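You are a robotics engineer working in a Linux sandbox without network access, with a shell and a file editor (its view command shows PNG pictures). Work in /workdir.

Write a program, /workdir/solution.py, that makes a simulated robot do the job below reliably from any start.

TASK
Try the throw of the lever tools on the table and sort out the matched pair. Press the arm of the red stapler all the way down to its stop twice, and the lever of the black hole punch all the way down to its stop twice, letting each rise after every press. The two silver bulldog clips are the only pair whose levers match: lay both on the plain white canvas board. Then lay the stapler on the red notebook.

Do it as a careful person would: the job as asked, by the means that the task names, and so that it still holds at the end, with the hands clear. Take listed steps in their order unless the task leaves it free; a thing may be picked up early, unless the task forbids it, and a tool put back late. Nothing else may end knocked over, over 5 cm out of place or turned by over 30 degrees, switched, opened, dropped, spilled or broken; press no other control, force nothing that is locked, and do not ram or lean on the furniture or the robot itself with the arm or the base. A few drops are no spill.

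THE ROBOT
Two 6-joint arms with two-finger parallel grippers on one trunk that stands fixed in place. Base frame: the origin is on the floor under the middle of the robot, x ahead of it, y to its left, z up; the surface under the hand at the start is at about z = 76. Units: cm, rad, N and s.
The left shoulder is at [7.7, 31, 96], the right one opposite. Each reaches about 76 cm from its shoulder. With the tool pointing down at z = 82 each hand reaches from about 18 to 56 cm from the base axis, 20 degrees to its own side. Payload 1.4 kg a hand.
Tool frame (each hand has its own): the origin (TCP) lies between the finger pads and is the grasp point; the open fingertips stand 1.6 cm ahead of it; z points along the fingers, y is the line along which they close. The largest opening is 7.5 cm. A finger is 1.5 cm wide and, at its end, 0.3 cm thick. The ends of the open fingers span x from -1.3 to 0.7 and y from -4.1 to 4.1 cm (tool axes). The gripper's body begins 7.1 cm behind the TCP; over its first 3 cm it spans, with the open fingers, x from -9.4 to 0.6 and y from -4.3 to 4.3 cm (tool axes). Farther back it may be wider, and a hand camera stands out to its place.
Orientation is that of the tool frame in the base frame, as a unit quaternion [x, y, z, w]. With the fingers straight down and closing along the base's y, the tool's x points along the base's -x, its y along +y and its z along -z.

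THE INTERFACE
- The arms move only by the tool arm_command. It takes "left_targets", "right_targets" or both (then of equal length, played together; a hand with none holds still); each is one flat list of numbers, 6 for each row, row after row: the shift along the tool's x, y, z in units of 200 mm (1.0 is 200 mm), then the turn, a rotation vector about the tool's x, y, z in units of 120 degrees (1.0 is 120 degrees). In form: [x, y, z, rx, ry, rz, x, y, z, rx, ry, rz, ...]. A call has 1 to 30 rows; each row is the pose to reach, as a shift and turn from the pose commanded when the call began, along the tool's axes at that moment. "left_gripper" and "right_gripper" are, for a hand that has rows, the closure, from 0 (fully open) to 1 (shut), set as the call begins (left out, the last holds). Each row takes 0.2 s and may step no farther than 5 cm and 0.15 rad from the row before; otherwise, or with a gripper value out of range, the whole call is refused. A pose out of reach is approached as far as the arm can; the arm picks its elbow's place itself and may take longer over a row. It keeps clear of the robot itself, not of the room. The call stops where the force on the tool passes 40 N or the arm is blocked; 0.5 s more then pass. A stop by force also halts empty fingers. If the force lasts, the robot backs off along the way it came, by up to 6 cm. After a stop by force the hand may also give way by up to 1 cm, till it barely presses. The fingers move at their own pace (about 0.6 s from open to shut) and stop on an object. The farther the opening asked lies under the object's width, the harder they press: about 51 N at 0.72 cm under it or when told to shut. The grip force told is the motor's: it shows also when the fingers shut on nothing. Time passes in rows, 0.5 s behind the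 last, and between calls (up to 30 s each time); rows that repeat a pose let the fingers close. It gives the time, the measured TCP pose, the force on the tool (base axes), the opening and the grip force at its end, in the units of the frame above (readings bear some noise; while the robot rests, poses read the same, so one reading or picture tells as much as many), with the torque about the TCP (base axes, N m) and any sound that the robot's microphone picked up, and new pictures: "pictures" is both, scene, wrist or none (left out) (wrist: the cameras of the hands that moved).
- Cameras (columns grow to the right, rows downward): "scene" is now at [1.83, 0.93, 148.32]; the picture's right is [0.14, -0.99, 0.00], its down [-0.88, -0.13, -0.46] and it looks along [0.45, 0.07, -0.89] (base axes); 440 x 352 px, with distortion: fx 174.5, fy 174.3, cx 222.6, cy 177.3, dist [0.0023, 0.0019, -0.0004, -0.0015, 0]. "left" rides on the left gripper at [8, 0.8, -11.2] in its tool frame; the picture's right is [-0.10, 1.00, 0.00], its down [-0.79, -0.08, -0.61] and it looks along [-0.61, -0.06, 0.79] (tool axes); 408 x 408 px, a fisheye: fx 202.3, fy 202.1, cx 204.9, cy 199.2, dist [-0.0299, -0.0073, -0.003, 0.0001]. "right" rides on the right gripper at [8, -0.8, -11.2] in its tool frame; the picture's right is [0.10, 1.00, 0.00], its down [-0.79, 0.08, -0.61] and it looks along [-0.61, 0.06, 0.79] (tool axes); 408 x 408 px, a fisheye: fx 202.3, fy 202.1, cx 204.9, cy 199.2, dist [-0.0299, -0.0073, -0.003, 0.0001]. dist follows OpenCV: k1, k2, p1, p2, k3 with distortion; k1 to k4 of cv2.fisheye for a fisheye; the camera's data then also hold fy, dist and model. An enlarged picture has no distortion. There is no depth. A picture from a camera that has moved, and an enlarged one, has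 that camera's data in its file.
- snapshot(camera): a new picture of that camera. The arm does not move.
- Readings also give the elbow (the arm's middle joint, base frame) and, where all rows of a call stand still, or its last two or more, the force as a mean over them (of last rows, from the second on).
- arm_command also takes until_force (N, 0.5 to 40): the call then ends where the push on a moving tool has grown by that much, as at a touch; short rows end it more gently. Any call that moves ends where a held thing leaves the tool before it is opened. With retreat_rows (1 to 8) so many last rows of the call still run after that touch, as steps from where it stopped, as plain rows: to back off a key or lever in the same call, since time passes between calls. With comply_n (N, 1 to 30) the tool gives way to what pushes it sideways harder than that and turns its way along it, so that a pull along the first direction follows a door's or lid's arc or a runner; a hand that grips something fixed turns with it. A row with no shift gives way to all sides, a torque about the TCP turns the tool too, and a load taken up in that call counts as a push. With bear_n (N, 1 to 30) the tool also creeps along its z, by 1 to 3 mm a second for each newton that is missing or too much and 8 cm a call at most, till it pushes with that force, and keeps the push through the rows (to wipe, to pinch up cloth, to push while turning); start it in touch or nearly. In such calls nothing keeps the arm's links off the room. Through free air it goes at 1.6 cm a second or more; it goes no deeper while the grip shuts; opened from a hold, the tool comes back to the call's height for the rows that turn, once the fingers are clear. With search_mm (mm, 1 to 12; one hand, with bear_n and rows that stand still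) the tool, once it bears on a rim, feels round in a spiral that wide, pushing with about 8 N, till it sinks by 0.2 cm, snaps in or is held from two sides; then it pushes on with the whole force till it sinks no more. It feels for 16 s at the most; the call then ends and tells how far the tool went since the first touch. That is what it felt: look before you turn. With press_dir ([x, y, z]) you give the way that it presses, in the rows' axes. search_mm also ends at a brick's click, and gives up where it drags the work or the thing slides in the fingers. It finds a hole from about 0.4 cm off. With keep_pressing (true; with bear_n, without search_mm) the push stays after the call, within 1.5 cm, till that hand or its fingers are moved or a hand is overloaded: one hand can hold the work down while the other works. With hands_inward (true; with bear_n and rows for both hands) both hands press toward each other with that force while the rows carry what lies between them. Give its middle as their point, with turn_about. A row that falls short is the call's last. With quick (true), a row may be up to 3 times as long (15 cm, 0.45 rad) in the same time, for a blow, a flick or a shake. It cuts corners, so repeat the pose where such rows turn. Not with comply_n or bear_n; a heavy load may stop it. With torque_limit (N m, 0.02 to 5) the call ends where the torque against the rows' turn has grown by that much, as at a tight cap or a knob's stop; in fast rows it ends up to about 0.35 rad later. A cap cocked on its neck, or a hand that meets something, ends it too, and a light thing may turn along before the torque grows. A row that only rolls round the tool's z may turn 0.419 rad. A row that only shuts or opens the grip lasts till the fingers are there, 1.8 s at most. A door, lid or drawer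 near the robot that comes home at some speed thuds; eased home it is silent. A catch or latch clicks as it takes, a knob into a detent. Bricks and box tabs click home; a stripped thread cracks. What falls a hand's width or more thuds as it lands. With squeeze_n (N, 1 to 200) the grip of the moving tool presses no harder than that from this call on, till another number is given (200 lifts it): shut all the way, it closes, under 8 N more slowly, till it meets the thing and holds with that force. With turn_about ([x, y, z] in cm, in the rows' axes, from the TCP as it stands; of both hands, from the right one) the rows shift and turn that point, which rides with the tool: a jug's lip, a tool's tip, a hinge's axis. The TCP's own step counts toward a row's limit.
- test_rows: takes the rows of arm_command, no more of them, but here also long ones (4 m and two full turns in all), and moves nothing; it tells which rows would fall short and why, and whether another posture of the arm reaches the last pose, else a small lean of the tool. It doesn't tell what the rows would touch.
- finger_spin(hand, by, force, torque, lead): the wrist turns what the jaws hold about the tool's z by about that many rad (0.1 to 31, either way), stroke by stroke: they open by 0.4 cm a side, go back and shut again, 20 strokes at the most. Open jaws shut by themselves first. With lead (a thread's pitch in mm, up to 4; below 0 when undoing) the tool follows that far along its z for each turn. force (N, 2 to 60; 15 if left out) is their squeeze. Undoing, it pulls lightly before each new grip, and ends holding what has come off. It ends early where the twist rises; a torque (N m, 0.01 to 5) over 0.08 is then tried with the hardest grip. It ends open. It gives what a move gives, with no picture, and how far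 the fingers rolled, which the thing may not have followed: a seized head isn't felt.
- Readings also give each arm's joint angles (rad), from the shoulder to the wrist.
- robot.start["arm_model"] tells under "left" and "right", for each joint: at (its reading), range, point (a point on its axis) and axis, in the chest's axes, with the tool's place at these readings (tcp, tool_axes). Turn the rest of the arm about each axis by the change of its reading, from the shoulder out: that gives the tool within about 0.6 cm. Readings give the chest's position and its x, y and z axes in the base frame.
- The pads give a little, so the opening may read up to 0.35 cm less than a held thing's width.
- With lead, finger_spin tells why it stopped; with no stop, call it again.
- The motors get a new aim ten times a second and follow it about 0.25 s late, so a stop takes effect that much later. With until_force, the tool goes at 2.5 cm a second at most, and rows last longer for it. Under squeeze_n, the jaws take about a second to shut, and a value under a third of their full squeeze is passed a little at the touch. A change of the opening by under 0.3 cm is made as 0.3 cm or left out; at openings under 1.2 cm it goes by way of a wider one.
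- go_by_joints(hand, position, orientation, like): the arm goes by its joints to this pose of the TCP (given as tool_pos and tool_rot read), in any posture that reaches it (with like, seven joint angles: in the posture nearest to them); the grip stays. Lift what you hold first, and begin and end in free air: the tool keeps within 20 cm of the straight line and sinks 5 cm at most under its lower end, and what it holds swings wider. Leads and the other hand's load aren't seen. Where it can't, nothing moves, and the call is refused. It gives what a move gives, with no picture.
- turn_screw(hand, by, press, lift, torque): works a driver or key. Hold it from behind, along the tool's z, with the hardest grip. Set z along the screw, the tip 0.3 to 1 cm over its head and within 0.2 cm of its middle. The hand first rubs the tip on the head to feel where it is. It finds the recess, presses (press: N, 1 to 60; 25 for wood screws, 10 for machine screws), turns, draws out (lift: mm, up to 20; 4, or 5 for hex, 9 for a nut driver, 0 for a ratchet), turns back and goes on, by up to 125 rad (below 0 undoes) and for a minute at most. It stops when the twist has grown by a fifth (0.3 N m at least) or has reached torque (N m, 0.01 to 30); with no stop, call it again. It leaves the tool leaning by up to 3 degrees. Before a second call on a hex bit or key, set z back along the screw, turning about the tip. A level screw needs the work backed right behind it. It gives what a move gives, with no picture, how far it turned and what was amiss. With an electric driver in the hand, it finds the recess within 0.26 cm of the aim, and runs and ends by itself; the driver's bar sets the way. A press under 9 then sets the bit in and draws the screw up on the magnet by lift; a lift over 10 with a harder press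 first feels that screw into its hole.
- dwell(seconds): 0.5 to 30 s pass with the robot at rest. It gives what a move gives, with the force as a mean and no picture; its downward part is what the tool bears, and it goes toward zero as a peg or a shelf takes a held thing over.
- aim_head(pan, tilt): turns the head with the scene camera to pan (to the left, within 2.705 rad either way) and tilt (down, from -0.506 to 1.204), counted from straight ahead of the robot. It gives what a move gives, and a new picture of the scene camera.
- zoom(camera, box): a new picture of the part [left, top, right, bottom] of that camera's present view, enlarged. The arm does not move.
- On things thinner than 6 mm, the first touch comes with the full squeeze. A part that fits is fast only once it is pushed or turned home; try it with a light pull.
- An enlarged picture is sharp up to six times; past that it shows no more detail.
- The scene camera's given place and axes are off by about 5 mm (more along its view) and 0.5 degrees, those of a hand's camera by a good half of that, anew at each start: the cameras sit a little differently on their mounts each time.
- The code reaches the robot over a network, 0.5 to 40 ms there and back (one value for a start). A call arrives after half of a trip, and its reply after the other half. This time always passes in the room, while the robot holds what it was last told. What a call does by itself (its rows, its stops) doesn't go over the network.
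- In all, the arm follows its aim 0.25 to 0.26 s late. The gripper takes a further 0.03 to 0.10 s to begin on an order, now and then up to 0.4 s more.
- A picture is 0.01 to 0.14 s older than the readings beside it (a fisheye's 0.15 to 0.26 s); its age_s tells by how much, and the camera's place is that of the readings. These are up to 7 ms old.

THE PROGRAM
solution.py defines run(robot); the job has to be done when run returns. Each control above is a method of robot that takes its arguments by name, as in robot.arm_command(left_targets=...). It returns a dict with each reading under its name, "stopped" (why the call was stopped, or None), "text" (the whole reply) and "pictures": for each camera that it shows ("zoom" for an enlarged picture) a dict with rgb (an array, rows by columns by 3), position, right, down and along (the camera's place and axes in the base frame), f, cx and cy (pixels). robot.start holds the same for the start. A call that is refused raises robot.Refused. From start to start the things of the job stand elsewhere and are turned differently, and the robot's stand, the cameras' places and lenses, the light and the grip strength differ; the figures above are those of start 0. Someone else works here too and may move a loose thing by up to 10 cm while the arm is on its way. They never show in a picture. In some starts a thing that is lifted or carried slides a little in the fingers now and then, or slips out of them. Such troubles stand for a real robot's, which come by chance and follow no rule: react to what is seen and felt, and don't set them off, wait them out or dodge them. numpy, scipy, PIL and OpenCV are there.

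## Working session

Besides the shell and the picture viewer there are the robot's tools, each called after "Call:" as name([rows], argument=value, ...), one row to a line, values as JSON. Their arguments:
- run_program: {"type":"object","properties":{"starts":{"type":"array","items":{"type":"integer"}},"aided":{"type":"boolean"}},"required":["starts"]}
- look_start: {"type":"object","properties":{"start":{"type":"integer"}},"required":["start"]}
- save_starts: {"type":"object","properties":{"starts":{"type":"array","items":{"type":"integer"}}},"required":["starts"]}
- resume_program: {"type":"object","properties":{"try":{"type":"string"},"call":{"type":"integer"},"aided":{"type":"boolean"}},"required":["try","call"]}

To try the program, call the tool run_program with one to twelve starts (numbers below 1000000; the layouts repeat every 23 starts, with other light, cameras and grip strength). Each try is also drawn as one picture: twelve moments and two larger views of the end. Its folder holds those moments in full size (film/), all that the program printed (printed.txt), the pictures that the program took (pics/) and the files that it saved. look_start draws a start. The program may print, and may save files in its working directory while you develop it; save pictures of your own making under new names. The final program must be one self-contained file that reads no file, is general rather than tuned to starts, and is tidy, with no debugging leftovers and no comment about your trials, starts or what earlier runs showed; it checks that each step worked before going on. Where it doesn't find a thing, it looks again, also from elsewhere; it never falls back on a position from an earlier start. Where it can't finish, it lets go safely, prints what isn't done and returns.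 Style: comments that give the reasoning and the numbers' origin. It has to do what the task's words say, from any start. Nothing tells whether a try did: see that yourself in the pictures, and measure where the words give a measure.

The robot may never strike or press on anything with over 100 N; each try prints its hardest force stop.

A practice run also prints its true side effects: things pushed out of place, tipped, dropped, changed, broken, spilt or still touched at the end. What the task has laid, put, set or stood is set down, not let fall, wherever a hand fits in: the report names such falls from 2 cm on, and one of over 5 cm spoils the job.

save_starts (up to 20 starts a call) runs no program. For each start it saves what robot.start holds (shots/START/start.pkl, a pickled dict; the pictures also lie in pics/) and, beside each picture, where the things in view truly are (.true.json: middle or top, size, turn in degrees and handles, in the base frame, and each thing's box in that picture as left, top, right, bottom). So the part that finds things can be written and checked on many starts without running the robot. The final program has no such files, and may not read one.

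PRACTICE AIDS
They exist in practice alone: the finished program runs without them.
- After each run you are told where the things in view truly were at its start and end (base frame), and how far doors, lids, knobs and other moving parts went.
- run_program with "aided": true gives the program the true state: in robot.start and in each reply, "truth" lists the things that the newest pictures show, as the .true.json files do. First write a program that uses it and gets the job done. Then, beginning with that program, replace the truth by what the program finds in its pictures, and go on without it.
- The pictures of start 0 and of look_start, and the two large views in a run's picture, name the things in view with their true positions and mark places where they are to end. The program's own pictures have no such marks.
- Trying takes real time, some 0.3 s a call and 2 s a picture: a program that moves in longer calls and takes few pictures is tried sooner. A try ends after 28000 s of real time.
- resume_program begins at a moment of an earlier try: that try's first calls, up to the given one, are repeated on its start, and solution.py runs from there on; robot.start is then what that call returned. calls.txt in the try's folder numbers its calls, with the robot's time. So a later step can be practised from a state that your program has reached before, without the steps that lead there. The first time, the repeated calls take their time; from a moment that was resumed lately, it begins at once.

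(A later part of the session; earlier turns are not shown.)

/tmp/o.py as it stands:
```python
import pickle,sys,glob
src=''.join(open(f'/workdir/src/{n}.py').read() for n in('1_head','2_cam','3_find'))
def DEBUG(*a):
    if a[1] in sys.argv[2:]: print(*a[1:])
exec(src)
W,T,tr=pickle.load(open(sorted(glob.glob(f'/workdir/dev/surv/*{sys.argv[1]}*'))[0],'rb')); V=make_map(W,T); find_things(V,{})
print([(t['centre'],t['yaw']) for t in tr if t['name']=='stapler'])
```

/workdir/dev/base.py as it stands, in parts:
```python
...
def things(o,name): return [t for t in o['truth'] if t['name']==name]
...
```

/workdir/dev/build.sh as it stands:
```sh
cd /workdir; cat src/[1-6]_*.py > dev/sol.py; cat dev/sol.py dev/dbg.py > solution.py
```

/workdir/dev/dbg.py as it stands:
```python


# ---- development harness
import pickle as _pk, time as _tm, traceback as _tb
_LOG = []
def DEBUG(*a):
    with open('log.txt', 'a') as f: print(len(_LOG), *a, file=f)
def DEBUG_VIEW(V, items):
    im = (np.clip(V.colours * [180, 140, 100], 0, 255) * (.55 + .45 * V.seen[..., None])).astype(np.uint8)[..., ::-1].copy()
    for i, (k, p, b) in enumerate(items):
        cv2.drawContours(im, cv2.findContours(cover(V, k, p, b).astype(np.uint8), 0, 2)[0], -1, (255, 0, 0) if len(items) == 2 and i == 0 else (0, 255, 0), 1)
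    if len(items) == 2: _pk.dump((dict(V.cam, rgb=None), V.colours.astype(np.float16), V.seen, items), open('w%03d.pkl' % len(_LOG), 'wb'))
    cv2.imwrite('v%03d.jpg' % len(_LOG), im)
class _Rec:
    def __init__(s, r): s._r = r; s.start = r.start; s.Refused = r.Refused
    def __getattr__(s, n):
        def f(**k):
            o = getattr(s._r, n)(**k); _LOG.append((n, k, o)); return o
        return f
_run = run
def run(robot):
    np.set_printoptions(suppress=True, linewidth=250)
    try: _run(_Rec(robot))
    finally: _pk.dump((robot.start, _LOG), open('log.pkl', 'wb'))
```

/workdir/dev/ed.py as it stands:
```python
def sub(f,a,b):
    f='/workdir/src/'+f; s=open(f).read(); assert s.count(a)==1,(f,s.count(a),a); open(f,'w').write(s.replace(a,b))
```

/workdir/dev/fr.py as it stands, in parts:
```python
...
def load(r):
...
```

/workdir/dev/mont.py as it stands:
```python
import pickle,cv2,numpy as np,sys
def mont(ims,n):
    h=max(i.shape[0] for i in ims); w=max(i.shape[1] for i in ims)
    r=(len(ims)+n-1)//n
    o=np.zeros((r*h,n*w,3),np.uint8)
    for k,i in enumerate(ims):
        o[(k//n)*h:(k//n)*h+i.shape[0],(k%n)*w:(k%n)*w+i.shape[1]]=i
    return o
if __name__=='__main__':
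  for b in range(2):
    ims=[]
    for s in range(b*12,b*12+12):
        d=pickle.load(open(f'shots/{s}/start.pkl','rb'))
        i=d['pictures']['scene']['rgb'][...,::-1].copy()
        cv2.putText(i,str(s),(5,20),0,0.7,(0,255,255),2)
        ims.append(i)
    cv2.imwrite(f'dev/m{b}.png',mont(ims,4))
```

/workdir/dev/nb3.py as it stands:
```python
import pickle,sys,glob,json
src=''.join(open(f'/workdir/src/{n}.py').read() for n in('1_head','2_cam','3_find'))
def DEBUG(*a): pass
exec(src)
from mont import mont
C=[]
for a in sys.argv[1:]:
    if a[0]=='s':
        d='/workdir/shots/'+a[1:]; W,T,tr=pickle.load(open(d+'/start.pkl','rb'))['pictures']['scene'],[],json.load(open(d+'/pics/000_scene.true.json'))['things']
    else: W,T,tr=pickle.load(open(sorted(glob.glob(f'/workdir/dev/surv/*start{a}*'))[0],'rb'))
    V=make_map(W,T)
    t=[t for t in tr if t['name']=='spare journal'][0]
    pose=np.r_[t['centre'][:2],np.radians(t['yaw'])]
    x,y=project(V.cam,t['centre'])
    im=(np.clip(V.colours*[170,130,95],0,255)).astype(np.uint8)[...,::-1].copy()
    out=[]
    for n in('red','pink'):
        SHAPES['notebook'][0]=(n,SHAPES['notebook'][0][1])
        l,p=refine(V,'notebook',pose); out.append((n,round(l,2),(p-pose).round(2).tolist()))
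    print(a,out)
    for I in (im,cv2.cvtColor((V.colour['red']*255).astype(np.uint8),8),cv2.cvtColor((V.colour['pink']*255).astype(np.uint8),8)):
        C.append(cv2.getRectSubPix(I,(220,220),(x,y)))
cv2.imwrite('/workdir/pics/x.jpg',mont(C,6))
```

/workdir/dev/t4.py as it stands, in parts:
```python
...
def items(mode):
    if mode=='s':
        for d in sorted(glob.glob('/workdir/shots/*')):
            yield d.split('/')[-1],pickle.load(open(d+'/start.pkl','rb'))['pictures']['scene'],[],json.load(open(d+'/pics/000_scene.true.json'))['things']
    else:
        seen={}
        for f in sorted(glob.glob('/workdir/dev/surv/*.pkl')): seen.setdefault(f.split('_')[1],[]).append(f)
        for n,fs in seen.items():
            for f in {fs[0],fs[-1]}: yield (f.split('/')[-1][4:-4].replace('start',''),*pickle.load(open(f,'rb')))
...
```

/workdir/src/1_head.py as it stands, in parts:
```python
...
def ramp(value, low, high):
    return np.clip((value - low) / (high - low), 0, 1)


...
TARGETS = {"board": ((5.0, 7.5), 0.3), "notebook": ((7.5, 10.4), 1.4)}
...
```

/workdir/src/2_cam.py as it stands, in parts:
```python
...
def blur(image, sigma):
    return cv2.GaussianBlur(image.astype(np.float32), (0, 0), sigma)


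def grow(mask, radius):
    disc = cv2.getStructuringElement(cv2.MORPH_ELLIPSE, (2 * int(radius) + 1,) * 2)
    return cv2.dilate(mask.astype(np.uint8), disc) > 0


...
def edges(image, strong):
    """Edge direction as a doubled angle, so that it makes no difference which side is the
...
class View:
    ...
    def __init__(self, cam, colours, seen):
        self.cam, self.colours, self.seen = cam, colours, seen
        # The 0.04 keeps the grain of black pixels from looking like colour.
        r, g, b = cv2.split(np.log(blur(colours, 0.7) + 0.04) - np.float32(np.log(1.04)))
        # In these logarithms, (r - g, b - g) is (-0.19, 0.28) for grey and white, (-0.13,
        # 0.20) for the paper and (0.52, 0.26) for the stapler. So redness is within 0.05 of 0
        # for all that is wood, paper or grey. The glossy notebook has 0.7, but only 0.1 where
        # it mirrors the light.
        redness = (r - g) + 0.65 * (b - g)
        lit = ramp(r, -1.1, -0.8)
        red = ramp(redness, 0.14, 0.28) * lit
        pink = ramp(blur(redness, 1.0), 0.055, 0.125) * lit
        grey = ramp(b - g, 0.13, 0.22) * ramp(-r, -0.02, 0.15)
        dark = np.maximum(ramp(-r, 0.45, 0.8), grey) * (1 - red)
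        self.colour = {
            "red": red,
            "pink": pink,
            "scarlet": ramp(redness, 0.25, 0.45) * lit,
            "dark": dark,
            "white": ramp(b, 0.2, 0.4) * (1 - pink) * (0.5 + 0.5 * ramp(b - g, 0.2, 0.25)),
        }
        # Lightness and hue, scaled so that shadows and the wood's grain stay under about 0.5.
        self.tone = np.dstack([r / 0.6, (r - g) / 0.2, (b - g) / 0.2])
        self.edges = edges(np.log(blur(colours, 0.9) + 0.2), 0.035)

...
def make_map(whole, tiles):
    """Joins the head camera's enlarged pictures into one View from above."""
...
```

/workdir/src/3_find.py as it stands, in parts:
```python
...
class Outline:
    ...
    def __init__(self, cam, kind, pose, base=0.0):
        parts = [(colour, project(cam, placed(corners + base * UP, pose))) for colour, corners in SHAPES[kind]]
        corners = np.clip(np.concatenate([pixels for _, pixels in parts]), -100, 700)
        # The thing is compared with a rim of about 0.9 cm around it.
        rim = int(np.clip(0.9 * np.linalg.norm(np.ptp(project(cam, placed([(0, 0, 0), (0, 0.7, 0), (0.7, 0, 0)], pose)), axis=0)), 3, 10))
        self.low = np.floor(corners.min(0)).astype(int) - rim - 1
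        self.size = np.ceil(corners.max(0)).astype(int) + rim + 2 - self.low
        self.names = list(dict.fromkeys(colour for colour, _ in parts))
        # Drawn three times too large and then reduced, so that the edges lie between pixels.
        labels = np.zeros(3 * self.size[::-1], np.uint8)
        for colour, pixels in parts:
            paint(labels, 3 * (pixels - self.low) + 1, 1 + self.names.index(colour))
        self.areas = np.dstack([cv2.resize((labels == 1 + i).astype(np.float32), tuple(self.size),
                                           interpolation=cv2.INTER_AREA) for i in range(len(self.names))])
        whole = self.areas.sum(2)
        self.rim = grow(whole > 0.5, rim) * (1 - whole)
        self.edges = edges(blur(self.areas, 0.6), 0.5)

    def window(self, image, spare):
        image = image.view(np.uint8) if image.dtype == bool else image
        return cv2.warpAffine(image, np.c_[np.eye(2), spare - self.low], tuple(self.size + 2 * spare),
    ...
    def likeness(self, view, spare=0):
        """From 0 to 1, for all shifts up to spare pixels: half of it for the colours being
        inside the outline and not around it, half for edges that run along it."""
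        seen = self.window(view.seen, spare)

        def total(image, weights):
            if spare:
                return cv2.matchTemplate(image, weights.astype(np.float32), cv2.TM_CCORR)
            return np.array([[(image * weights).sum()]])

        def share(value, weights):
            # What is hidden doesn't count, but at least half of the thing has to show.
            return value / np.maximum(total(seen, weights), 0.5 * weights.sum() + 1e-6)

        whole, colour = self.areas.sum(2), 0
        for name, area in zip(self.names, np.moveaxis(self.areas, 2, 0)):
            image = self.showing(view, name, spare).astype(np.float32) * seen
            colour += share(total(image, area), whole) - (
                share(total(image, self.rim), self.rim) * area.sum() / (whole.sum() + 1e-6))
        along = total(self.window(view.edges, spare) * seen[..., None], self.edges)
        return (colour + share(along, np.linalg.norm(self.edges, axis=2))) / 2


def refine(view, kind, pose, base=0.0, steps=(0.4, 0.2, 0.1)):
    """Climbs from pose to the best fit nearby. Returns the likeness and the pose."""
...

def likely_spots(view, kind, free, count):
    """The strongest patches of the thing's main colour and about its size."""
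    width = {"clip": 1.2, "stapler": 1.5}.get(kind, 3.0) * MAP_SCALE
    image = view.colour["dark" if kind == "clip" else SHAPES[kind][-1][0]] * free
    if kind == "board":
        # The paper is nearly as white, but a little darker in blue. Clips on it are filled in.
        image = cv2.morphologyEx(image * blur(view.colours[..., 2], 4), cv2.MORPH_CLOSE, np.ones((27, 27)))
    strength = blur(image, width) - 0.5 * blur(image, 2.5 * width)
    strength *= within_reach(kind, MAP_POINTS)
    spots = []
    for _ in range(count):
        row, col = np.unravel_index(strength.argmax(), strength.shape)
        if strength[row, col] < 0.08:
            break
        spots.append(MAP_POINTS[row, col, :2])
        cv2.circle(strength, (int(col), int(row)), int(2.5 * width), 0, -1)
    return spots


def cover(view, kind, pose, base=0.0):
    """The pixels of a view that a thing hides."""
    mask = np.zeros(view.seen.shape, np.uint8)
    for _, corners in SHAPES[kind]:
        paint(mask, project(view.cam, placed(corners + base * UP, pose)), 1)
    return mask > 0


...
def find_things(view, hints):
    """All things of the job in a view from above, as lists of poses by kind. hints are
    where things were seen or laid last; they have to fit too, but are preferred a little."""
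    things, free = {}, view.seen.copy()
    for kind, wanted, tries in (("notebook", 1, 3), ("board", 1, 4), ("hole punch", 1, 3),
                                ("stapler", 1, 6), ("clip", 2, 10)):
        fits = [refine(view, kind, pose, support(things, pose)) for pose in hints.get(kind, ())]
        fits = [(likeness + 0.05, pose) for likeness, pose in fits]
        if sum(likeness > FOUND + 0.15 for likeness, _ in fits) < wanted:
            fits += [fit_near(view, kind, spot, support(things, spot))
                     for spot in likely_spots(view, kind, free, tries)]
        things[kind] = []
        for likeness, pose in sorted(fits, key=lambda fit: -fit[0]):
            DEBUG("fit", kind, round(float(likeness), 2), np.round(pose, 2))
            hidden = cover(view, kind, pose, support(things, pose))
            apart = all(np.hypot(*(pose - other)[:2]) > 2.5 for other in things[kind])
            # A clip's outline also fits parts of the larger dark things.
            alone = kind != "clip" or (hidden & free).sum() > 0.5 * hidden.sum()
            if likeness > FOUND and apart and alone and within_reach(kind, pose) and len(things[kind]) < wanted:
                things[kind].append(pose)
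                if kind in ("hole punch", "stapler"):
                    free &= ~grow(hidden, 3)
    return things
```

View /workdir/pics/x.jpg

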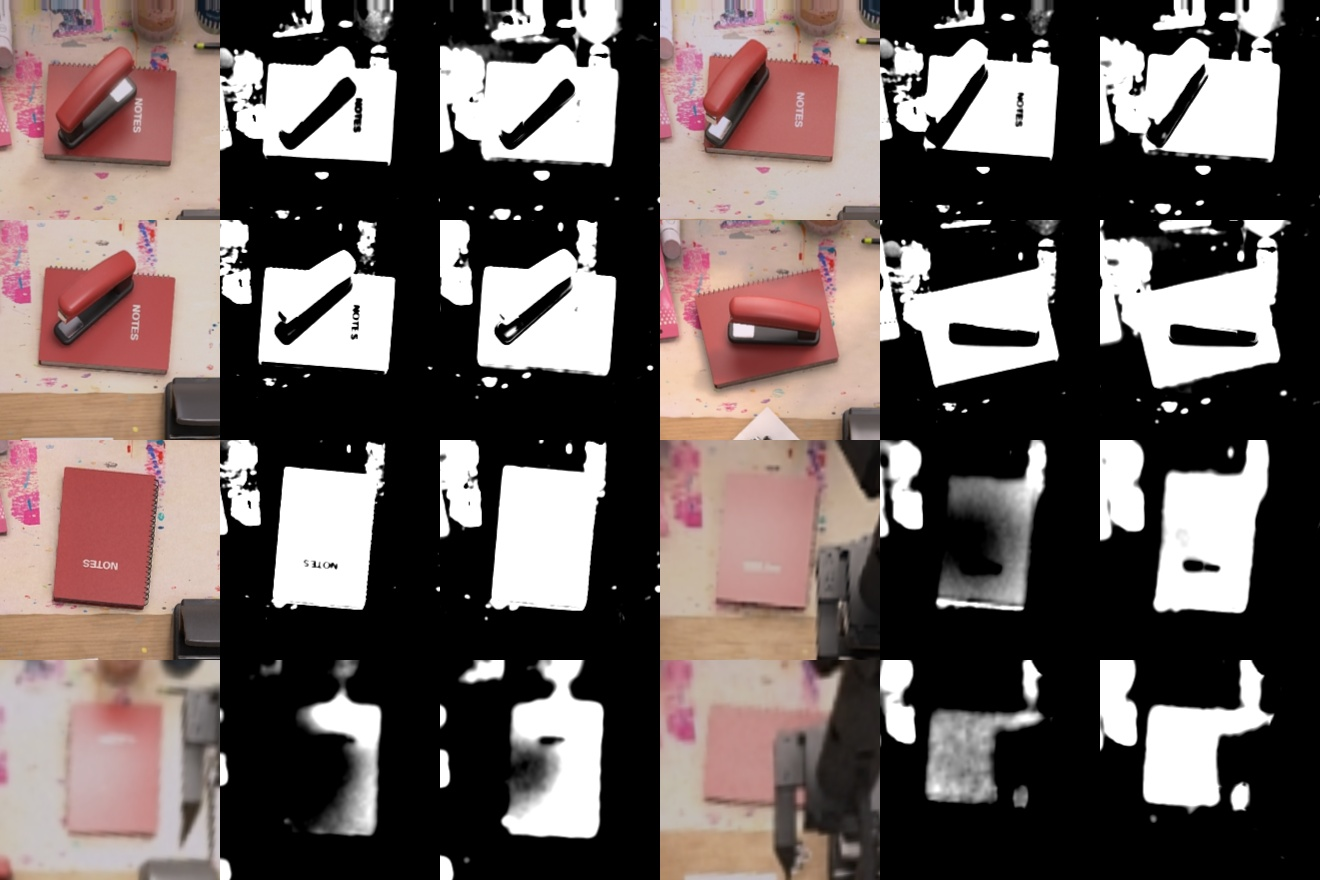

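```bash
cd /workdir/dev; export OMP_NUM_THREADS=1; cat ed.py; python - <<'E'
from ed import sub
sub('2_cam.py','''        pink = ramp(blur(redness, 1.0), 0.055, 0.125) * lit
''','''        # So for the notebook the threshold follows the strongest redness within about a cm.
        faint = blur(redness, 1.0)
        least = np.maximum(0.055, 0.3 * cv2.dilate(faint * lit, np.ones((13, 13))))
        pink = ramp(faint, least, 2.2 * least) * lit
''')
E
python nb3.py 64_181 18_134 39_171 45_137 23_002 s207 s208 s223
```

```text
def sub(f,a,b):
    f='/workdir/src/'+f; s=open(f).read(); assert s.count(a)==1,(f,s.count(a),a); open(f,'w').write(s.replace(a,b))
64_181 [('red', 0.63, [-1.1, -0.02, 0.01]), ('pink', 0.64, [-1.0, -0.03, 0.01])]
18_134 [('red', 0.63, [-0.12, -0.29, 0.0]), ('pink', 0.65, [-0.12, -0.29, 0.0])]
39_171 [('red', 0.7, [1.16, 0.6, 0.01]), ('pink', 0.73, [1.16, 0.6, 0.01])]
45_137 [('red', 0.68, [-0.02, 0.51, -0.01]), ('pink', 0.69, [-0.02, 0.51, -0.01])]
23_002 [('red', 0.64, [0.59, 1.05, -0.01]), ('pink', 0.65, [0.59, 1.05, -0.01])]
s207 [('red', 0.31, [0.23, 0.28, -0.02]), ('pink', 0.52, [0.27, 0.78, 0.02])]
s208 [('red', 0.42, [-0.11, -0.3, -0.01]), ('pink', 0.55, [-0.11, -0.4, 0.0])]
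s223 [('red', 0.31, [1.81, 0.07, 0.0]), ('pink', 0.38, [1.81, 0.07, 0.0])]
```

```bash
cd /workdir/dev; export OMP_NUM_THREADS=1; cat > st.py <<'E'
# stapler on the notebook: score at the true pose
import pickle,sys,glob,json
src=''.join(open(f'/workdir/src/{n}.py').read() for n in('1_head','2_cam','3_find'))
def DEBUG(*a): pass
exec(src)
o=[]
for f in sorted(glob.glob('/workdir/dev/surv/*.pkl')):
    W,T,tr=pickle.load(open(f,'rb'))
    t=[t for t in tr if t['name']=='stapler']; n=[t for t in tr if t['name']=='spare journal']
    if not t or not n or np.hypot(*np.subtract(t[0]['centre'],n[0]['centre'])[:2])>9: continue
    t=t[0]; V=make_map(W,T)
    pose=np.r_[t['centre'][:2],np.radians(t['yaw'])]
    l,p=refine(V,'stapler',pose,1.4); o.append((round(l,2),f.split('/')[-1][:-4]))
print(len(o),sorted(o))
E
time python st.py
```

```text
35 [(0.49, '015_start26_148'), (0.51, '019_start65_140'), (0.51, '019_start67_148'), (0.52, '014_start43_144'), (0.52, '015_start34_203'), (0.52, '021_start103_210'), (0.52, '022_start103_186'), (0.52, '022_start126_165'), (0.53, '014_start34_194'), (0.53, '015_start35_154'), (0.53, '019_start103_173'), (0.53, '021_start149_163'), (0.54, '014_start45_137'), (0.54, '019_start66_146'), (0.54, '019_start80_149'), (0.54, '022_start172_164'), (0.55, '014_start38_173'), (0.55, '021_start126_174'), (0.55, '023_start60_035'), (0.56, '014_start24_136'), (0.56, '014_start32_189'), (0.57, '015_start27_145'), (0.57, '019_start60_144'), (0.57, '019_start61_148'), (0.58, '015_start32_152'), (0.59, '023_start83_036'), (0.6, '014_start37_136'), (0.6, '015_start41_175'), (0.61, '013_start5_171'), (0.61, '019_start62_141'), (0.61, '019_start63_145'), (0.61, '019_start64_181'), (0.62, '014_start39_317'), (0.63, '010_start18_134'), (0.64, '015_start39_171')]
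real	0m10.630s
user	0m10.463s
sys	0m0.366s
```

```bash
cd /workdir/dev; export OMP_NUM_THREADS=1; python - <<'E'
from ed import sub
sub('3_find.py','''        self.edges = edges(blur(self.areas, 0.6), 0.5)
''','''        self.edges = edges(blur(self.areas, 0.6), 0.5)
        # On the notebook, red around the stapler says nothing against it.
        self.ground = "scarlet" if base == TARGETS["notebook"][1] else None
''')
sub('3_find.py','''            colour += share(total(image, area), whole) - (
                share(total(image, self.rim), self.rim) * area.sum() / (whole.sum() + 1e-6))
''','''            colour += share(total(image, area), whole)
            if name != self.ground:
                colour -= share(total(image, self.rim), self.rim) * area.sum() / (whole.sum() + 1e-6)
''')
sub('3_find.py','''def likely_spots(view, kind, free, count):''','''def likely_spots(view, kind, free, notebooks, count):''')
sub('3_find.py','''    if kind == "board":
        # The paper''','''    if kind == "stapler":
        # On the notebook, only its dark base stands out.
        for pose in notebooks:
            image = np.where(grow(cover(view, "notebook", pose), 2), view.colour["dark"] * free, image)
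    if kind == "board":
        # The paper''')
sub('3_find.py','likely_spots(view, kind, free, tries)]','likely_spots(view, kind, free, things.get("notebook", ()), tries)]')
E
python st.py; python /tmp/o.py start103_002 stapler;  python /tmp/o.py start26_148 stapler; python /tmp/o.py start65_140 stapler
```

```text
35 [(0.73, '019_start62_141'), (0.75, '015_start26_148'), (0.76, '015_start35_154'), (0.77, '019_start65_140'), (0.78, '019_start67_148'), (0.79, '010_start18_134'), (0.79, '014_start32_189'), (0.79, '015_start32_152'), (0.79, '022_start172_164'), (0.8, '014_start37_136'), (0.8, '014_start43_144'), (0.8, '015_start34_203'), (0.8, '015_start41_175'), (0.8, '019_start103_173'), (0.8, '019_start80_149'), (0.8, '021_start103_210'), (0.8, '021_start149_163'), (0.8, '022_start103_186'), (0.8, '022_start126_165'), (0.8, '023_start60_035'), (0.81, '014_start34_194'), (0.81, '014_start45_137'), (0.81, '015_start27_145'), (0.81, '019_start60_144'), (0.81, '019_start64_181'), (0.81, '019_start66_146'), (0.81, '021_start126_174'), (0.81, '023_start83_036'), (0.82, '014_start24_136'), (0.82, '019_start63_145'), (0.83, '014_start39_317'), (0.83, '015_start39_171'), (0.83, '019_start61_148'), (0.85, '014_start38_173'), (0.86, '013_start5_171')]
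stapler 0.83 [36.57 20.23  0.68]
stapler 0.83 [36.52 20.2   0.68]
stapler 0.41 [61.55 17.74  3.36]
stapler 0.29 [61.17 11.17  3.25]
stapler 0.25 [66.83 19.    0.21]
stapler 0.21 [63.67 11.5   3.25]
[([36.9, 20.3, 77.7], 39.0)]
stapler 0.75 [59.03 -4.05  1.24]
stapler 0.75 [58.99 -4.01  1.24]
stapler 0.39 [66.24 13.81  3.35]
stapler 0.26 [76.17 14.83  3.14]
stapler 0.24 [66.    7.67  3.14]
stapler 0.2 [75.17 12.17  0.21]
[([59.9, -5.3, 79.0], 72.0)]
stapler 0.77 [61.33 -6.5   1.3 ]
stapler 0.77 [61.36 -6.57  1.3 ]
stapler 0.39 [66.24 17.31  3.36]
stapler 0.3 [64.17 10.83  0.1 ]
stapler 0.24 [71.33 17.83  3.14]
stapler 0.23 [68.5  11.    3.14]
[([62.1, -6.3, 79.0], 77.0)]
```

```bash
cd /workdir; sh dev/build.sh; python -c "import ast;ast.parse(open('solution.py').read())"
```

```text
(no output)
```

Call:
run_program(starts=[55,207,208,223,220,2], aided=true)

```text
start 55: the program ran to its end; ended at 244 s after 151 calls; force stops 0; side effects: none; picture: runs/027_start55/film.png
truly, at the start (base frame, cm): stapler arm middle [45.7, 23.9, 80.2], turned to -0.0 degrees (shut 0.0, open 9.0); hole punch lever middle [46.9, -13.0, 81.8], turned to -0.0 degrees (shut 0.0, open 16.0); bulldog clip middle [37.9, 14.7, 76.8], turned 127.0 degrees; white canvas board middle [35.2, 5.0, 76.1], turned -24.0 degrees; bulldog clip middle [37.0, -7.2, 76.8], turned -12.0 degrees; stapler middle [45.6, 23.9, 77.6], turned -15.0 degrees; spare journal middle [70.1, 1.2, 76.7], turned 2.0 degrees; clip lever middle [38.2, -7.5, 77.3], turned to -31.0 degrees (shut -31.0, open 30.0); hole punch middle [48.0, -13.0, 78.0], turned -90.0 degrees; clip lever middle [37.2, 15.6, 77.3], turned to -31.0 degrees (shut -31.0, open 30.0)
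truly, at the end (base frame, cm): stapler arm middle [70.0, 3.3, 81.5], turned to -0.0 degrees (shut 0.0, open 9.0); hole punch lever middle [47.0, -13.0, 81.8], turned to -0.0 degrees (shut 0.0, open 16.0); bulldog clip middle [36.0, 8.7, 77.1], turned 65.0 degrees; white canvas board middle [35.3, 5.0, 76.1], turned -24.0 degrees; bulldog clip middle [34.1, 3.4, 77.1], turned 63.0 degrees; stapler middle [69.9, 3.4, 79.0], turned -44.0 degrees; spare journal middle [70.1, 1.2, 76.7], turned 2.0 degrees; clip lever middle [36.5, 9.7, 77.6], turned to -31.0 degrees (shut -31.0, open 30.0); clip lever middle [34.7, 4.4, 77.6], turned to -31.0 degrees (shut -31.0, open 30.0); ribbon offcut middle [62.3, 32.1, 76.2], its own corners [[60.5, 33.8, 76.2], [62.8, 30.0, 76.2], [64.1, 30.5, 76.2], [61.8, 34.3, 76.2]], 100% lying open; hole punch middle [48.1, -13.0, 78.0], turned -90.0 degrees
truly, parts that move: stapler arm turns from 0 (shut) to 9 (open) degrees: -0 at the start, -0 to 9 on the way, -0 at the end; hole punch lever turns from 0 (shut) to 16 (open) degrees: -0 at the start, -0 to 16 on the way, -0 at the end; clip lever turns from -31 (shut) to 30 (open) degrees: -31 at the start, -31 to -31 on the way, -31 at the end; clip lever turns from -31 (shut) to 30 (open) degrees: -31 at the start, -31 to -31 on the way, -31 at the end; wide flat brush bristles turns from -45 (shut) to 45 (open) degrees: 0.1 at the start, 0.1 to 0.1 on the way, 0.1 at the end; clip lever turns from -31 (shut) to 30 (open) degrees: -31 at the start, -31 to -31 on the way, -31 at the end; clip lever turns from -31 (shut) to 30 (open) degrees: -31 at the start, -31 to -31 on the way, -31 at the end; clip lever turns from -31 (shut) to 30 (open) degrees: -31 at the start, -31 to -31 on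 the way, -31 at the end
Done: both levers pressed twice, both clips on the board, the stapler on the notebook.

start 207: the program ran to its end; ended at 245 s after 148 calls; force stops 0; side effects: none; picture: runs/027_start207/film.png
truly, at the start (base frame, cm): stapler arm middle [46.7, 19.5, 80.1], turned to -0.0 degrees (shut 0.0, open 9.0); hole punch lever middle [46.9, -23.0, 81.8], turned to -0.0 degrees (shut 0.0, open 16.0); bulldog clip middle [30.1, -1.4, 76.8], turned -70.0 degrees; white canvas board middle [39.5, 2.0, 76.1], turned -175.0 degrees; bulldog clip middle [29.8, -21.5, 76.8], turned 104.0 degrees; stapler middle [46.8, 19.4, 77.6], turned 123.0 degrees; spare journal middle [64.1, -6.4, 76.7], turned 85.0 degrees; clip lever middle [29.5, -20.3, 77.3], turned to -31.0 degrees (shut -31.0, open 30.0); clip lever middle [30.5, -2.5, 77.3], turned to -31.0 degrees (shut -31.0, open 30.0); hole punch middle [48.0, -23.0, 78.0], turned -90.0 degrees
truly, at the end (base frame, cm): stapler arm middle [64.5, -6.0, 81.5], turned to -0.0 degrees (shut 0.0, open 9.0); hole punch lever middle [47.0, -23.0, 81.8], turned to -0.0 degrees (shut 0.0, open 16.0); bulldog clip middle [40.2, 5.8, 77.1], turned -83.0 degrees; white canvas board middle [39.5, 2.0, 76.1], turned -175.0 degrees; bulldog clip middle [39.6, -1.3, 77.1], turned 96.0 degrees; stapler middle [64.7, -6.0, 79.0], turned 159.0 degrees; spare journal middle [64.1, -6.4, 76.7], turned 85.0 degrees; hole punch middle [48.0, -23.0, 78.0], turned -90.0 degrees
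truly, parts that move: stapler arm turns from 0 (shut) to 9 (open) degrees: -0 at the start, -0 to 9 on the way, -0 at the end; hole punch lever turns from 0 (shut) to 16 (open) degrees: -0 at the start, -0 to 16 on the way, -0 at the end; clip lever turns from -31 (shut) to 30 (open) degrees: -31 at the start, -31 to -31 on the way, -31 at the end; clip lever turns from -31 (shut) to 30 (open) degrees: -31 at the start, -31 to -31 on the way, -31 at the end; clip lever turns from -31 (shut) to 30 (open) degrees: -31 at the start, -31 to -31 on the way, -31 at the end; wide flat brush bristles turns from -45 (shut) to 45 (open) degrees: 0.1 at the start, 0.1 to 0.1 on the way, 0.1 at the end; clip lever turns from -31 (shut) to 30 (open) degrees: -31 at the start, -31 to -31 on the way, -31 at the end; clip lever turns from -31 (shut) to 30 (open) degrees: -31 at the start, -31 to -31 on the way, -31 at the end
Done: both levers pressed twice, both clips on the board, the stapler on the notebook.

start 208: the program ran to its end; ended at 261 s after 159 calls; force stops 0; side effects: canvas board was pushed out of place; picture: runs/027_start208/film.png
truly, at the start (base frame, cm): stapler arm middle [40.9, 10.9, 80.2], turned to -0.0 degrees (shut 0.0, open 9.0); hole punch lever middle [36.9, -23.0, 81.8], turned to -0.0 degrees (shut 0.0, open 16.0); bulldog clip middle [34.4, 14.1, 76.8], turned -55.0 degrees; white canvas board middle [31.6, -7.6, 76.1], turned -66.0 degrees; bulldog clip middle [28.1, -21.2, 76.8], turned -169.0 degrees; stapler middle [40.9, 11.0, 77.7], turned -90.0 degrees; spare journal middle [58.6, -12.9, 76.7], turned -92.0 degrees; hole punch middle [38.0, -23.0, 78.0], turned -90.0 degrees; clip lever middle [26.9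, -21.5, 77.3], turned to -31.0 degrees (shut -31.0, open 30.0); wide flat brush middle [54.7, -29.1, 76.7], turned 0.0 degrees; large white paint tube middle [52.8, 61.6, 77.3], turned -91.0 degrees; clip lever middle [35.1, 13.2, 77.3], turned to -31.0 degrees (shut -31.0, open 30.0); ribbon offcut middle [52.3, 22.1, 76.2], its own corners [[50.5, 23.8, 76.2], [52.8, 19.9, 76.2], [54.1, 20.5, 76.2], [51.8, 24.3, 76.2]], 100% lying open; large yellow paint tube middle [52.8, 68.4, 77.3], turned -90.0 degrees; white mixing dish middle [63.5, 42.0, 77.7], turned -90.0 degrees; nozzle cap middle [62.2, 61.4, 78.2], turned -91.0 degrees
truly, at the end (base frame, cm): stapler arm middle [57.9, -13.7, 81.5], turned to -0.0 degrees (shut 0.0, open 9.0); hole punch lever middle [37.0, -23.0, 81.8], turned to -0.0 degrees (shut 0.0, open 16.0); bulldog clip middle [30.9, 0.0, 77.1], turned -132.0 degrees; white canvas board middle [28.5, -1.4, 76.1], turned -56.0 degrees; bulldog clip middle [25.8, -3.2, 77.1], turned -147.0 degrees; stapler middle [58.1, -13.7, 79.0], turned -168.0 degrees; spare journal middle [58.6, -12.9, 76.7], turned -92.0 degrees; hole punch middle [38.1, -23.0, 78.0], turned -90.0 degrees; large white paint tube middle [52.8, 61.6, 77.3], turned -91.0 degrees; wide flat brush middle [54.7, -29.1, 76.7], turned 0.0 degrees; ribbon offcut middle [52.3, 22.1, 76.2], its own corners [[50.5, 23.8, 76.2], [52.8, 19.9, 76.2], [54.1, 20.5, 76.2], [51.8, 24.3, 76.2]], 100% lying open; clip lever middle [24.8, -3.8, 77.6], turned to -31.0 degrees (shut -31.0, open 30.0); large yellow paint tube middle [52.8, 68.4, 77.3], turned -90.0 degrees; white mixing dish middle [63.5, 42.0, 77.7], turned -90.0 degrees
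truly, parts that move: stapler arm turns from 0 (shut) to 9 (open) degrees: -0 at the start, -0 to 9 on the way, -0 at the end; hole punch lever turns from 0 (shut) to 16 (open) degrees: -0 at the start, -0 to 16 on the way, -0 at the end; clip lever turns from -31 (shut) to 30 (open) degrees: -31 at the start, -31 to -31 on the way, -31 at the end; clip lever turns from -31 (shut) to 30 (open) degrees: -31 at the start, -31 to -31 on the way, -31 at the end; wide flat brush bristles turns from -45 (shut) to 45 (open) degrees: 0.1 at the start, 0.1 to 0.1 on the way, 0.1 at the end; clip lever turns from -31 (shut) to 30 (open) degrees: -31 at the start, -31 to -31 on the way, -31 at the end; clip lever turns from -31 (shut) to 30 (open) degrees: -31 at the start, -31 to -31 on the way, -31 at the end; clip lever turns from -31 (shut) to 30 (open) degrees: -31 at the start, -31 to -31 on the way, -31 at the end
Setback: the right arm stopped: stopped in row 7 (right hand): the held thing left the tool; the commanded pose is now the measured one
Done: both levers pressed twice, both clips on the board, the stapler on the notebook.

start 223: the program ran to its end; ended at 281 s after 177 calls; force stops 0; side effects: none; picture: runs/027_start223/film.png
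truly, at the start (base frame, cm): stapler arm middle [46.5, 21.8, 80.1], turned to -0.0 degrees (shut 0.0, open 9.0); hole punch lever middle [46.9, -23.0, 81.8], turned to -0.0 degrees (shut 0.0, open 16.0); bulldog clip middle [32.4, -5.4, 76.8], turned -108.0 degrees; white canvas board middle [40.1, -1.5, 76.1], turned -179.0 degrees; bulldog clip middle [48.1, -12.3, 76.8], turned 100.0 degrees; stapler middle [46.4, 21.9, 77.6], turned -51.0 degrees; spare journal middle [63.8, -7.9, 76.7], turned 176.0 degrees; clip lever middle [32.1, -6.5, 77.3], turned to -31.0 degrees (shut -31.0, open 30.0); clip lever middle [47.9, -11.1, 77.3], turned to -31.0 degrees (shut -31.0, open 30.0); hole punch middle [48.0, -23.0, 78.0], turned -90.0 degrees
truly, at the end (base frame, cm): stapler arm middle [63.6, -6.8, 81.5], turned to -0.0 degrees (shut 0.0, open 9.0); hole punch lever middle [47.0, -23.0, 81.8], turned to -0.0 degrees (shut 0.0, open 16.0); bulldog clip middle [39.3, -4.5, 77.1], turned -86.0 degrees; white canvas board middle [38.8, -1.3, 76.1], turned -178.0 degrees; bulldog clip middle [38.8, 1.9, 77.1], turned 90.0 degrees; stapler middle [63.5, -6.7, 79.0], turned -49.0 degrees; spare journal middle [63.8, -7.9, 76.7], turned 175.0 degrees; hole punch middle [48.0, -23.0, 78.0], turned -90.0 degrees; clip lever middle [39.4, -5.7, 77.6], turned to -31.0 degrees (shut -31.0, open 30.0)
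truly, parts that move: stapler arm turns from 0 (shut) to 9 (open) degrees: -0 at the start, -0 to 9 on the way, -0 at the end; hole punch lever turns from 0 (shut) to 16 (open) degrees: -0 at the start, -0 to 16 on the way, -0 at the end; clip lever turns from -31 (shut) to 30 (open) degrees: -31 at the start, -31 to -31 on the way, -31 at the end; clip lever turns from -31 (shut) to 30 (open) degrees: -31 at the start, -31 to -31 on the way, -31 at the end; clip lever turns from -31 (shut) to 30 (open) degrees: -31 at the start, -31 to -31 on the way, -31 at the end; wide flat brush bristles turns from -45 (shut) to 45 (open) degrees: 0.1 at the start, 0.1 to 0.1 on the way, 0.1 at the end; clip lever turns from -31 (shut) to 30 (open) degrees: -31 at the start, -31 to -31 on the way, -31 at the end; clip lever turns from -31 (shut) to 30 (open) degrees: -31 at the start, -31 to -31 on the way, -31 at the end
Setback: the board is not where it was
Done: both levers pressed twice, both clips on the board, the stapler on the notebook.

start 220: the program ran to its end; ended at 252 s after 152 calls; force stops 0; side effects: none; picture: runs/027_start220/film.png
truly, at the start (base frame, cm): stapler arm middle [39.2, 20.7, 80.1], turned to -0.0 degrees (shut 0.0, open 9.0); hole punch lever middle [41.9, -18.0, 81.8], turned to -0.0 degrees (shut 0.0, open 16.0); bulldog clip middle [29.1, 16.0, 76.8], turned 58.0 degrees; white canvas board middle [42.3, -4.3, 76.2], turned 90.0 degrees; bulldog clip middle [30.3, -18.4, 76.8], turned 178.0 degrees; stapler middle [39.2, 20.6, 77.6], turned 89.0 degrees; spare journal middle [61.8, -12.2, 76.7], turned -92.0 degrees; clip lever middle [29.7, 17.0, 77.3], turned to -31.0 degrees (shut -31.0, open 30.0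); clip lever middle [29.1, -18.3, 77.3], turned to -31.0 degrees (shut -31.0, open 30.0); hole punch middle [43.0, -18.0, 78.0], turned -90.0 degrees; ribbon offcut middle [57.3, 27.1, 76.2], its own corners [[55.5, 28.8, 76.2], [57.8, 24.9, 76.2], [59.1, 25.5, 76.2], [56.8, 29.3, 76.2]], 100% lying open; wide flat brush middle [59.7, -24.1, 76.7], turned 0.0 degrees; large pink paint tube middle [68.2, 18.7, 77.4], turned -82.0 degrees
truly, at the end (base frame, cm): stapler arm middle [62.1, -8.5, 81.5], turned to -0.0 degrees (shut 0.0, open 9.0); hole punch lever middle [42.0, -18.0, 81.8], turned to -0.0 degrees (shut 0.0, open 16.0); bulldog clip middle [45.7, -4.2, 77.2], turned -1.0 degrees; white canvas board middle [42.3, -4.3, 76.2], turned 90.0 degrees; bulldog clip middle [39.2, -4.4, 77.1], turned 180.0 degrees; stapler middle [62.0, -8.5, 79.0], turned -2.0 degrees; spare journal middle [61.8, -12.2, 76.7], turned -92.0 degrees; hole punch middle [43.1, -18.0, 78.0], turned -90.0 degrees; ribbon offcut middle [57.3, 27.1, 76.2], its own corners [[55.5, 28.8, 76.2], [57.8, 24.9, 76.2], [59.1, 25.5, 76.2], [56.8, 29.3, 76.2]], 100% lying open
truly, parts that move: stapler arm turns from 0 (shut) to 9 (open) degrees: -0 at the start, -0 to 9 on the way, -0 at the end; hole punch lever turns from 0 (shut) to 16 (open) degrees: -0 at the start, -0 to 16 on the way, -0 at the end; clip lever turns from -31 (shut) to 30 (open) degrees: -31 at the start, -31 to -31 on the way, -31 at the end; clip lever turns from -31 (shut) to 30 (open) degrees: -31 at the start, -31 to -31 on the way, -31 at the end; wide flat brush bristles turns from -45 (shut) to 45 (open) degrees: 0.1 at the start, 0.1 to 0.1 on the way, 0.1 at the end; clip lever turns from -31 (shut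) to 30 (open) degrees: -31 at the start, -31 to -31 on the way, -31 at the end; clip lever turns from -31 (shut) to 30 (open) degrees: -31 at the start, -31 to -31 on the way, -31 at the end; clip lever turns from -31 (shut) to 30 (open) degrees: -31 at the start, -31 to -31 on the way, -31 at the end
Setback: the clip is not where it was
Done: both levers pressed twice, both clips on the board, the stapler on the notebook.

start 2: the program ran to its end; ended at 282 s after 174 calls; force stops 0; side effects: none; picture: runs/027_start2/film.png
truly, at the start (base frame, cm): stapler arm middle [44.4, 19.6, 80.1], turned to -0.0 degrees (shut 0.0, open 9.0); hole punch lever middle [46.9, -18.0, 81.8], turned to -0.0 degrees (shut 0.0, open 16.0); bulldog clip middle [31.9, 21.4, 76.8], turned -38.0 degrees; white canvas board middle [47.7, -4.8, 76.2], turned -86.0 degrees; bulldog clip middle [39.5, 3.9, 76.8], turned 162.0 degrees; stapler middle [44.4, 19.7, 77.6], turned -90.0 degrees; spare journal middle [66.8, -3.1, 76.7], turned 178.0 degrees; clip lever middle [38.4, 4.2, 77.3], turned to -31.0 degrees (shut -31.0, open 30.0); hole punch middle [48.0, -18.0, 78.0], turned -90.0 degrees; clip lever middle [32.8, 20.6, 77.3], turned to -31.0 degrees (shut -31.0, open 30.0); wide flat brush middle [64.7, -24.1, 76.7], turned 0.0 degrees
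truly, at the end (base frame, cm): stapler arm middle [67.3, -2.1, 81.5], turned to -0.0 degrees (shut 0.0, open 9.0); hole punch lever middle [47.0, -18.0, 81.8], turned to -0.0 degrees (shut 0.0, open 16.0); bulldog clip middle [51.3, -4.3, 77.2], turned 3.0 degrees; white canvas board middle [47.7, -4.8, 76.2], turned -86.0 degrees; bulldog clip middle [44.6, -5.5, 77.1], turned -176.0 degrees; stapler middle [67.2, -2.0, 79.0], turned -47.0 degrees; spare journal middle [66.8, -3.1, 76.7], turned 178.0 degrees; hole punch middle [48.0, -18.0, 78.0], turned -90.0 degrees
truly, parts that move: stapler arm turns from 0 (shut) to 9 (open) degrees: -0 at the start, -0 to 9 on the way, -0 at the end; hole punch lever turns from 0 (shut) to 16 (open) degrees: -0 at the start, -0 to 16 on the way, -0 at the end; clip lever turns from -31 (shut) to 30 (open) degrees: -31 at the start, -31 to -31 on the way, -31 at the end; clip lever turns from -31 (shut) to 30 (open) degrees: -31 at the start, -31 to -31 on the way, -31 at the end; clip lever turns from -31 (shut) to 30 (open) degrees: -31 at the start, -31 to -31 on the way, -31 at the end; wide flat brush bristles turns from -45 (shut) to 45 (open) degrees: 0.1 at the start, 0.1 to 0.1 on the way, 0.1 at the end; clip lever turns from -31 (shut) to 30 (open) degrees: -31 at the start, -31 to -31 on the way, -31 at the end; clip lever turns from -31 (shut) to 30 (open) degrees: -31 at the start, -31 to -31 on the way, -31 at the end
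Setback: the clip is not where it was
Done: both levers pressed twice, both clips on the board, the stapler on the notebook.
```

```bash
cd /workdir; python dev/s.py '027_*' | cut -c1-400; cd runs/027_start208; grep -v "^[0-9]* fit" log.txt | awk '$1>=62 && $1<=112' | grep -v "move left" | cut -c1-230 | head -70
```

```text
027_start2 st0.77 P17N/1.4t st0.78 P18N/1.5t ho0.82 P27N/1.7t ho0.81 P25N/1.7t 
   75:cl c0.9r t0.3 cl0.03 [77: the clip is not where it was] 
   85:cl c0.9l t0.3 cl0.75 w4.97 bo0.68 
   111:cl c3.1l t0.6 cl0.66 w4.97 bo0.69 
   143:st c6.9l t0.87 st0.65(0.5) w3.52 no0.76(0.7)
027_start207 st0.88 P14N/1.6t st0.87 P16N/1.7t ho0.8 P27N/1.9t ho0.78 P26N/1.9t 
   72:cl c0.7l t0 cl0.68 w4.98 bo0.82 
   96:cl c0.9r t0.15 cl0.78 w4.99 bo0.87 
   120:st c2.9l t0.87 st0.63(0.4) w3.52 NOREG no0.75(0.5)
027_start208 st0.82 P18N/1.7t st0.83 P14N/1.7t ho0.72 P27N/2.0t ho0.74 P26N/2.0t 
   65:cl c6.7r t0.15 cl0.65 w4.99 <72:stopped in row 7 (right hand): the held thing left the tool; the commanded pose is now the measured one  []> [73: the right arm stopped: stopped in row 7 (right hand): the held thing left the tool; the commanded pose is now the measured one] 
   81:cl c1.2l t0.45 cl0.79 w4.99 bo0.95 
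   110:cl c7.4l t0.45 cl0.63 w4.38 bo0.93 
   134:st c2.0r t0.5 st0.78 w3.52 no0.83
027_start220 st0.81 P15N/1.7t st0.82 P18N/1.7t ho0.81 P23N/2.2t ho0.81 P25N/2.2t 
   68:cl c1.8r t0.15 cl0.75 w4.97 bo0.52 
   91:cl c1.7l t0.3 cl0.04(0.6) [93: the clip is not where it was] 
   101:cl c1.6r t0.15 cl0.74 w4.99 bo0.79 
   126:st c2.7r t0.72 st0.69 w3.5 no0.66(0.4)
027_start223 st0.81 P15N/1.2t st0.83 P15N/1.2t ho0.79 P23N/1.4t ho0.78 P23N/1.4t 
   73:cl c0.7r t0 cl0.76 w4.96 bo0.74 
   98:cl c1.6r t0.15 cl0.77 w5.0 bo0.74(1.2) [112: the board is not where it was] 
   120:cl c2.2l t0.6 cl0.78 w4.96 bo0.73 
   146:st c5.9l t0.87 st0.63(0.5) w3.5 no0.85(0.7)
027_start55 st0.84 P17N/1.7t st0.84 P16N/1.7t ho0.68 P26N/2.1t ho0.69 P24N/2.2t 
   73:cl c0.8l t0 cl0.66 w4.98 bo0.7 
   96:cl c1.1r t0.15 cl0.53 w4.98 bo0.85 
   125:st c6.7l t0.87 st0.57(1.0) w3.55 no0.74(0.5)
64 things {'notebook': [[58.1, -13.73, 1.54]], 'board': [[31.2, -8.28, 1.99]], 'hole punch': [[37.77, -23.77, 0.0]], 'stapler': [[40.6, 10.13, 4.73]], 'clip': [[27.82, -21.9, 3.36], [33.9, 13.42, 5.33]]}
65 test_rows every row is in reach
65 plan clip 6.67240195991571 right 5.1 3.141592653589793 [1.6        0.         1.24270078] 0.15 7.5 [28.19 -9.62  3.56] [[25.8, -22.3, 80.4, 0.2, 0.2], [26.1, -16.4, 80.4, 0.3, 0.2], [26.3, -10.5, 80.4, 0.4, 0.2]]
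66 move right 114.4 [ 25.21 -22.47  88.5    0.21   0.15] err [ 0.03 -0.04 -0.09] F [-2.6, -2.4, -0.3] w 7.5 None  []
67 move right 116.1 [ 25.55 -22.39  82.69   0.21   0.15] err [-0.12  0.   -0.03] F [-0.2, -0.4, 1.9] w 7.5 None  []
67 register right [-0.1  -0.12 -0.09  0.18 -0.4  -0.02]
67 confirm clip 0.65 [ 0.02 -0.1  -0.04]
68 move right 118.4 [ 25.69 -22.38  80.39   0.17   0.15] err [-0.05 -0.08  0.06] F [0.3, -0.1, 1.7] w 7.5 None  []
69 move right 120.0 [ 25.82 -22.35  78.19   0.17   0.15] err [-0.03 -0.04  0.05] F [0.0, 0.3, 1.4] w 7.5 None  []
70 move right 121.5 [ 25.82 -22.35  78.19   0.17   0.15] err [-0.06 -0.05 -0.03] F [0.9, 0.0, 2.3] w 4.99 None  []
70 gripped 4.99
71 move right 122.8 [ 25.82 -22.35  80.39   0.17   0.15] err [ 0.11 -0.04  0.05] F [0.4, 0.1, -1.7] w 4.99 None  []
72 move right 124.9 [ 26.32 -10.46  80.39   0.42   0.15] err [ 0.62 -4.08  0.74] F [-1.8, -2.1, 3.5] w 0.02 stopped in row 7 (right hand): the held thing left the tool; the commanded pose is now the measured one  []
73 move right 126.2 [ 26.94 -14.54  81.13   0.37   0.15] err [-0.3   0.49 -0.51] F [1.8, 1.6, -2.0] w 1.63 None  []
73 SETBACK the right arm stopped: stopped in row 7 (right hand): the held thing left the tool; the commanded pose is now the measured one
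74 move right 127.5 [ 26.52 -14.7   88.5    0.37   0.15] err [-0.24  0.35 -0.44] F [0.0, -0.8, -3.1] w 1.63 None  []
75 move right 130.6 [ 24.   -43.    97.    -0.4    0.15] err [-0.28  0.23 -1.38] F [-0.7, 2.0, -1.6] w 7.48 None  []
80 things {'notebook': [[58.1, -13.73, 1.54]], 'board': [[28.23, -2.08, 2.16]], 'hole punch': [[37.77, -23.77, 0.0]], 'stapler': [[40.5, 10.13, 4.73]], 'clip': [[33.9, 13.42, 5.33], [25.83, -14.33, 4.93]]}
81 test_rows every row is in reach
81 plan clip 1.244433961132632 left 5.1 0 [0.8       0.        1.4752338] 0.45 7.5 [25.48 -3.91  3.73] [[25.9, -14.4, 80.4, -1.4, 0.4], [25.6, -9.2, 80.4, -2.0, 0.4], [25.4, -4.0, 80.4, -2.6, 0.4]]
83 register left [ 0.13  0.1  -0.1   0.23 -0.88  0.1 ]
83 confirm clip 0.79 [0.08 0.12 0.08]
88 gripped 4.99
90 register left [-0.48 -0.46  0.15  0.5  -0.1  -0.22]
90 confirm board 0.95 [0.   0.   0.01]
108 things {'notebook': [[58.1, -13.73, 1.54]], 'board': [[28.23, -2.08, 2.16]], 'hole punch': [[37.77, -23.77, 0.0]], 'stapler': [[40.5, 10.13, 4.73]], 'clip': [[25.42, -3.83, 3.73], [33.9, 13.42, 5.33]]}
110 test_rows every row is in reach
110 plan clip 7.370318697178027 left 5.1 0 [0.2       0.        1.4752338] 0.45 6.699999999999999 [30.8  -0.36  3.99] [[33.6, 13.8, 80.4, -1.0, 0.4], [32.4, 6.9, 80.4, -1.6, 0.4], [31.1, 0.0, 80.4, -2.3, 0.4]]
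112 register left [-0.11 -0.13  0.3   0.39 -0.02  0.27]
112 confirm clip 0.63 [-0.12  0.16  0.  ]
```

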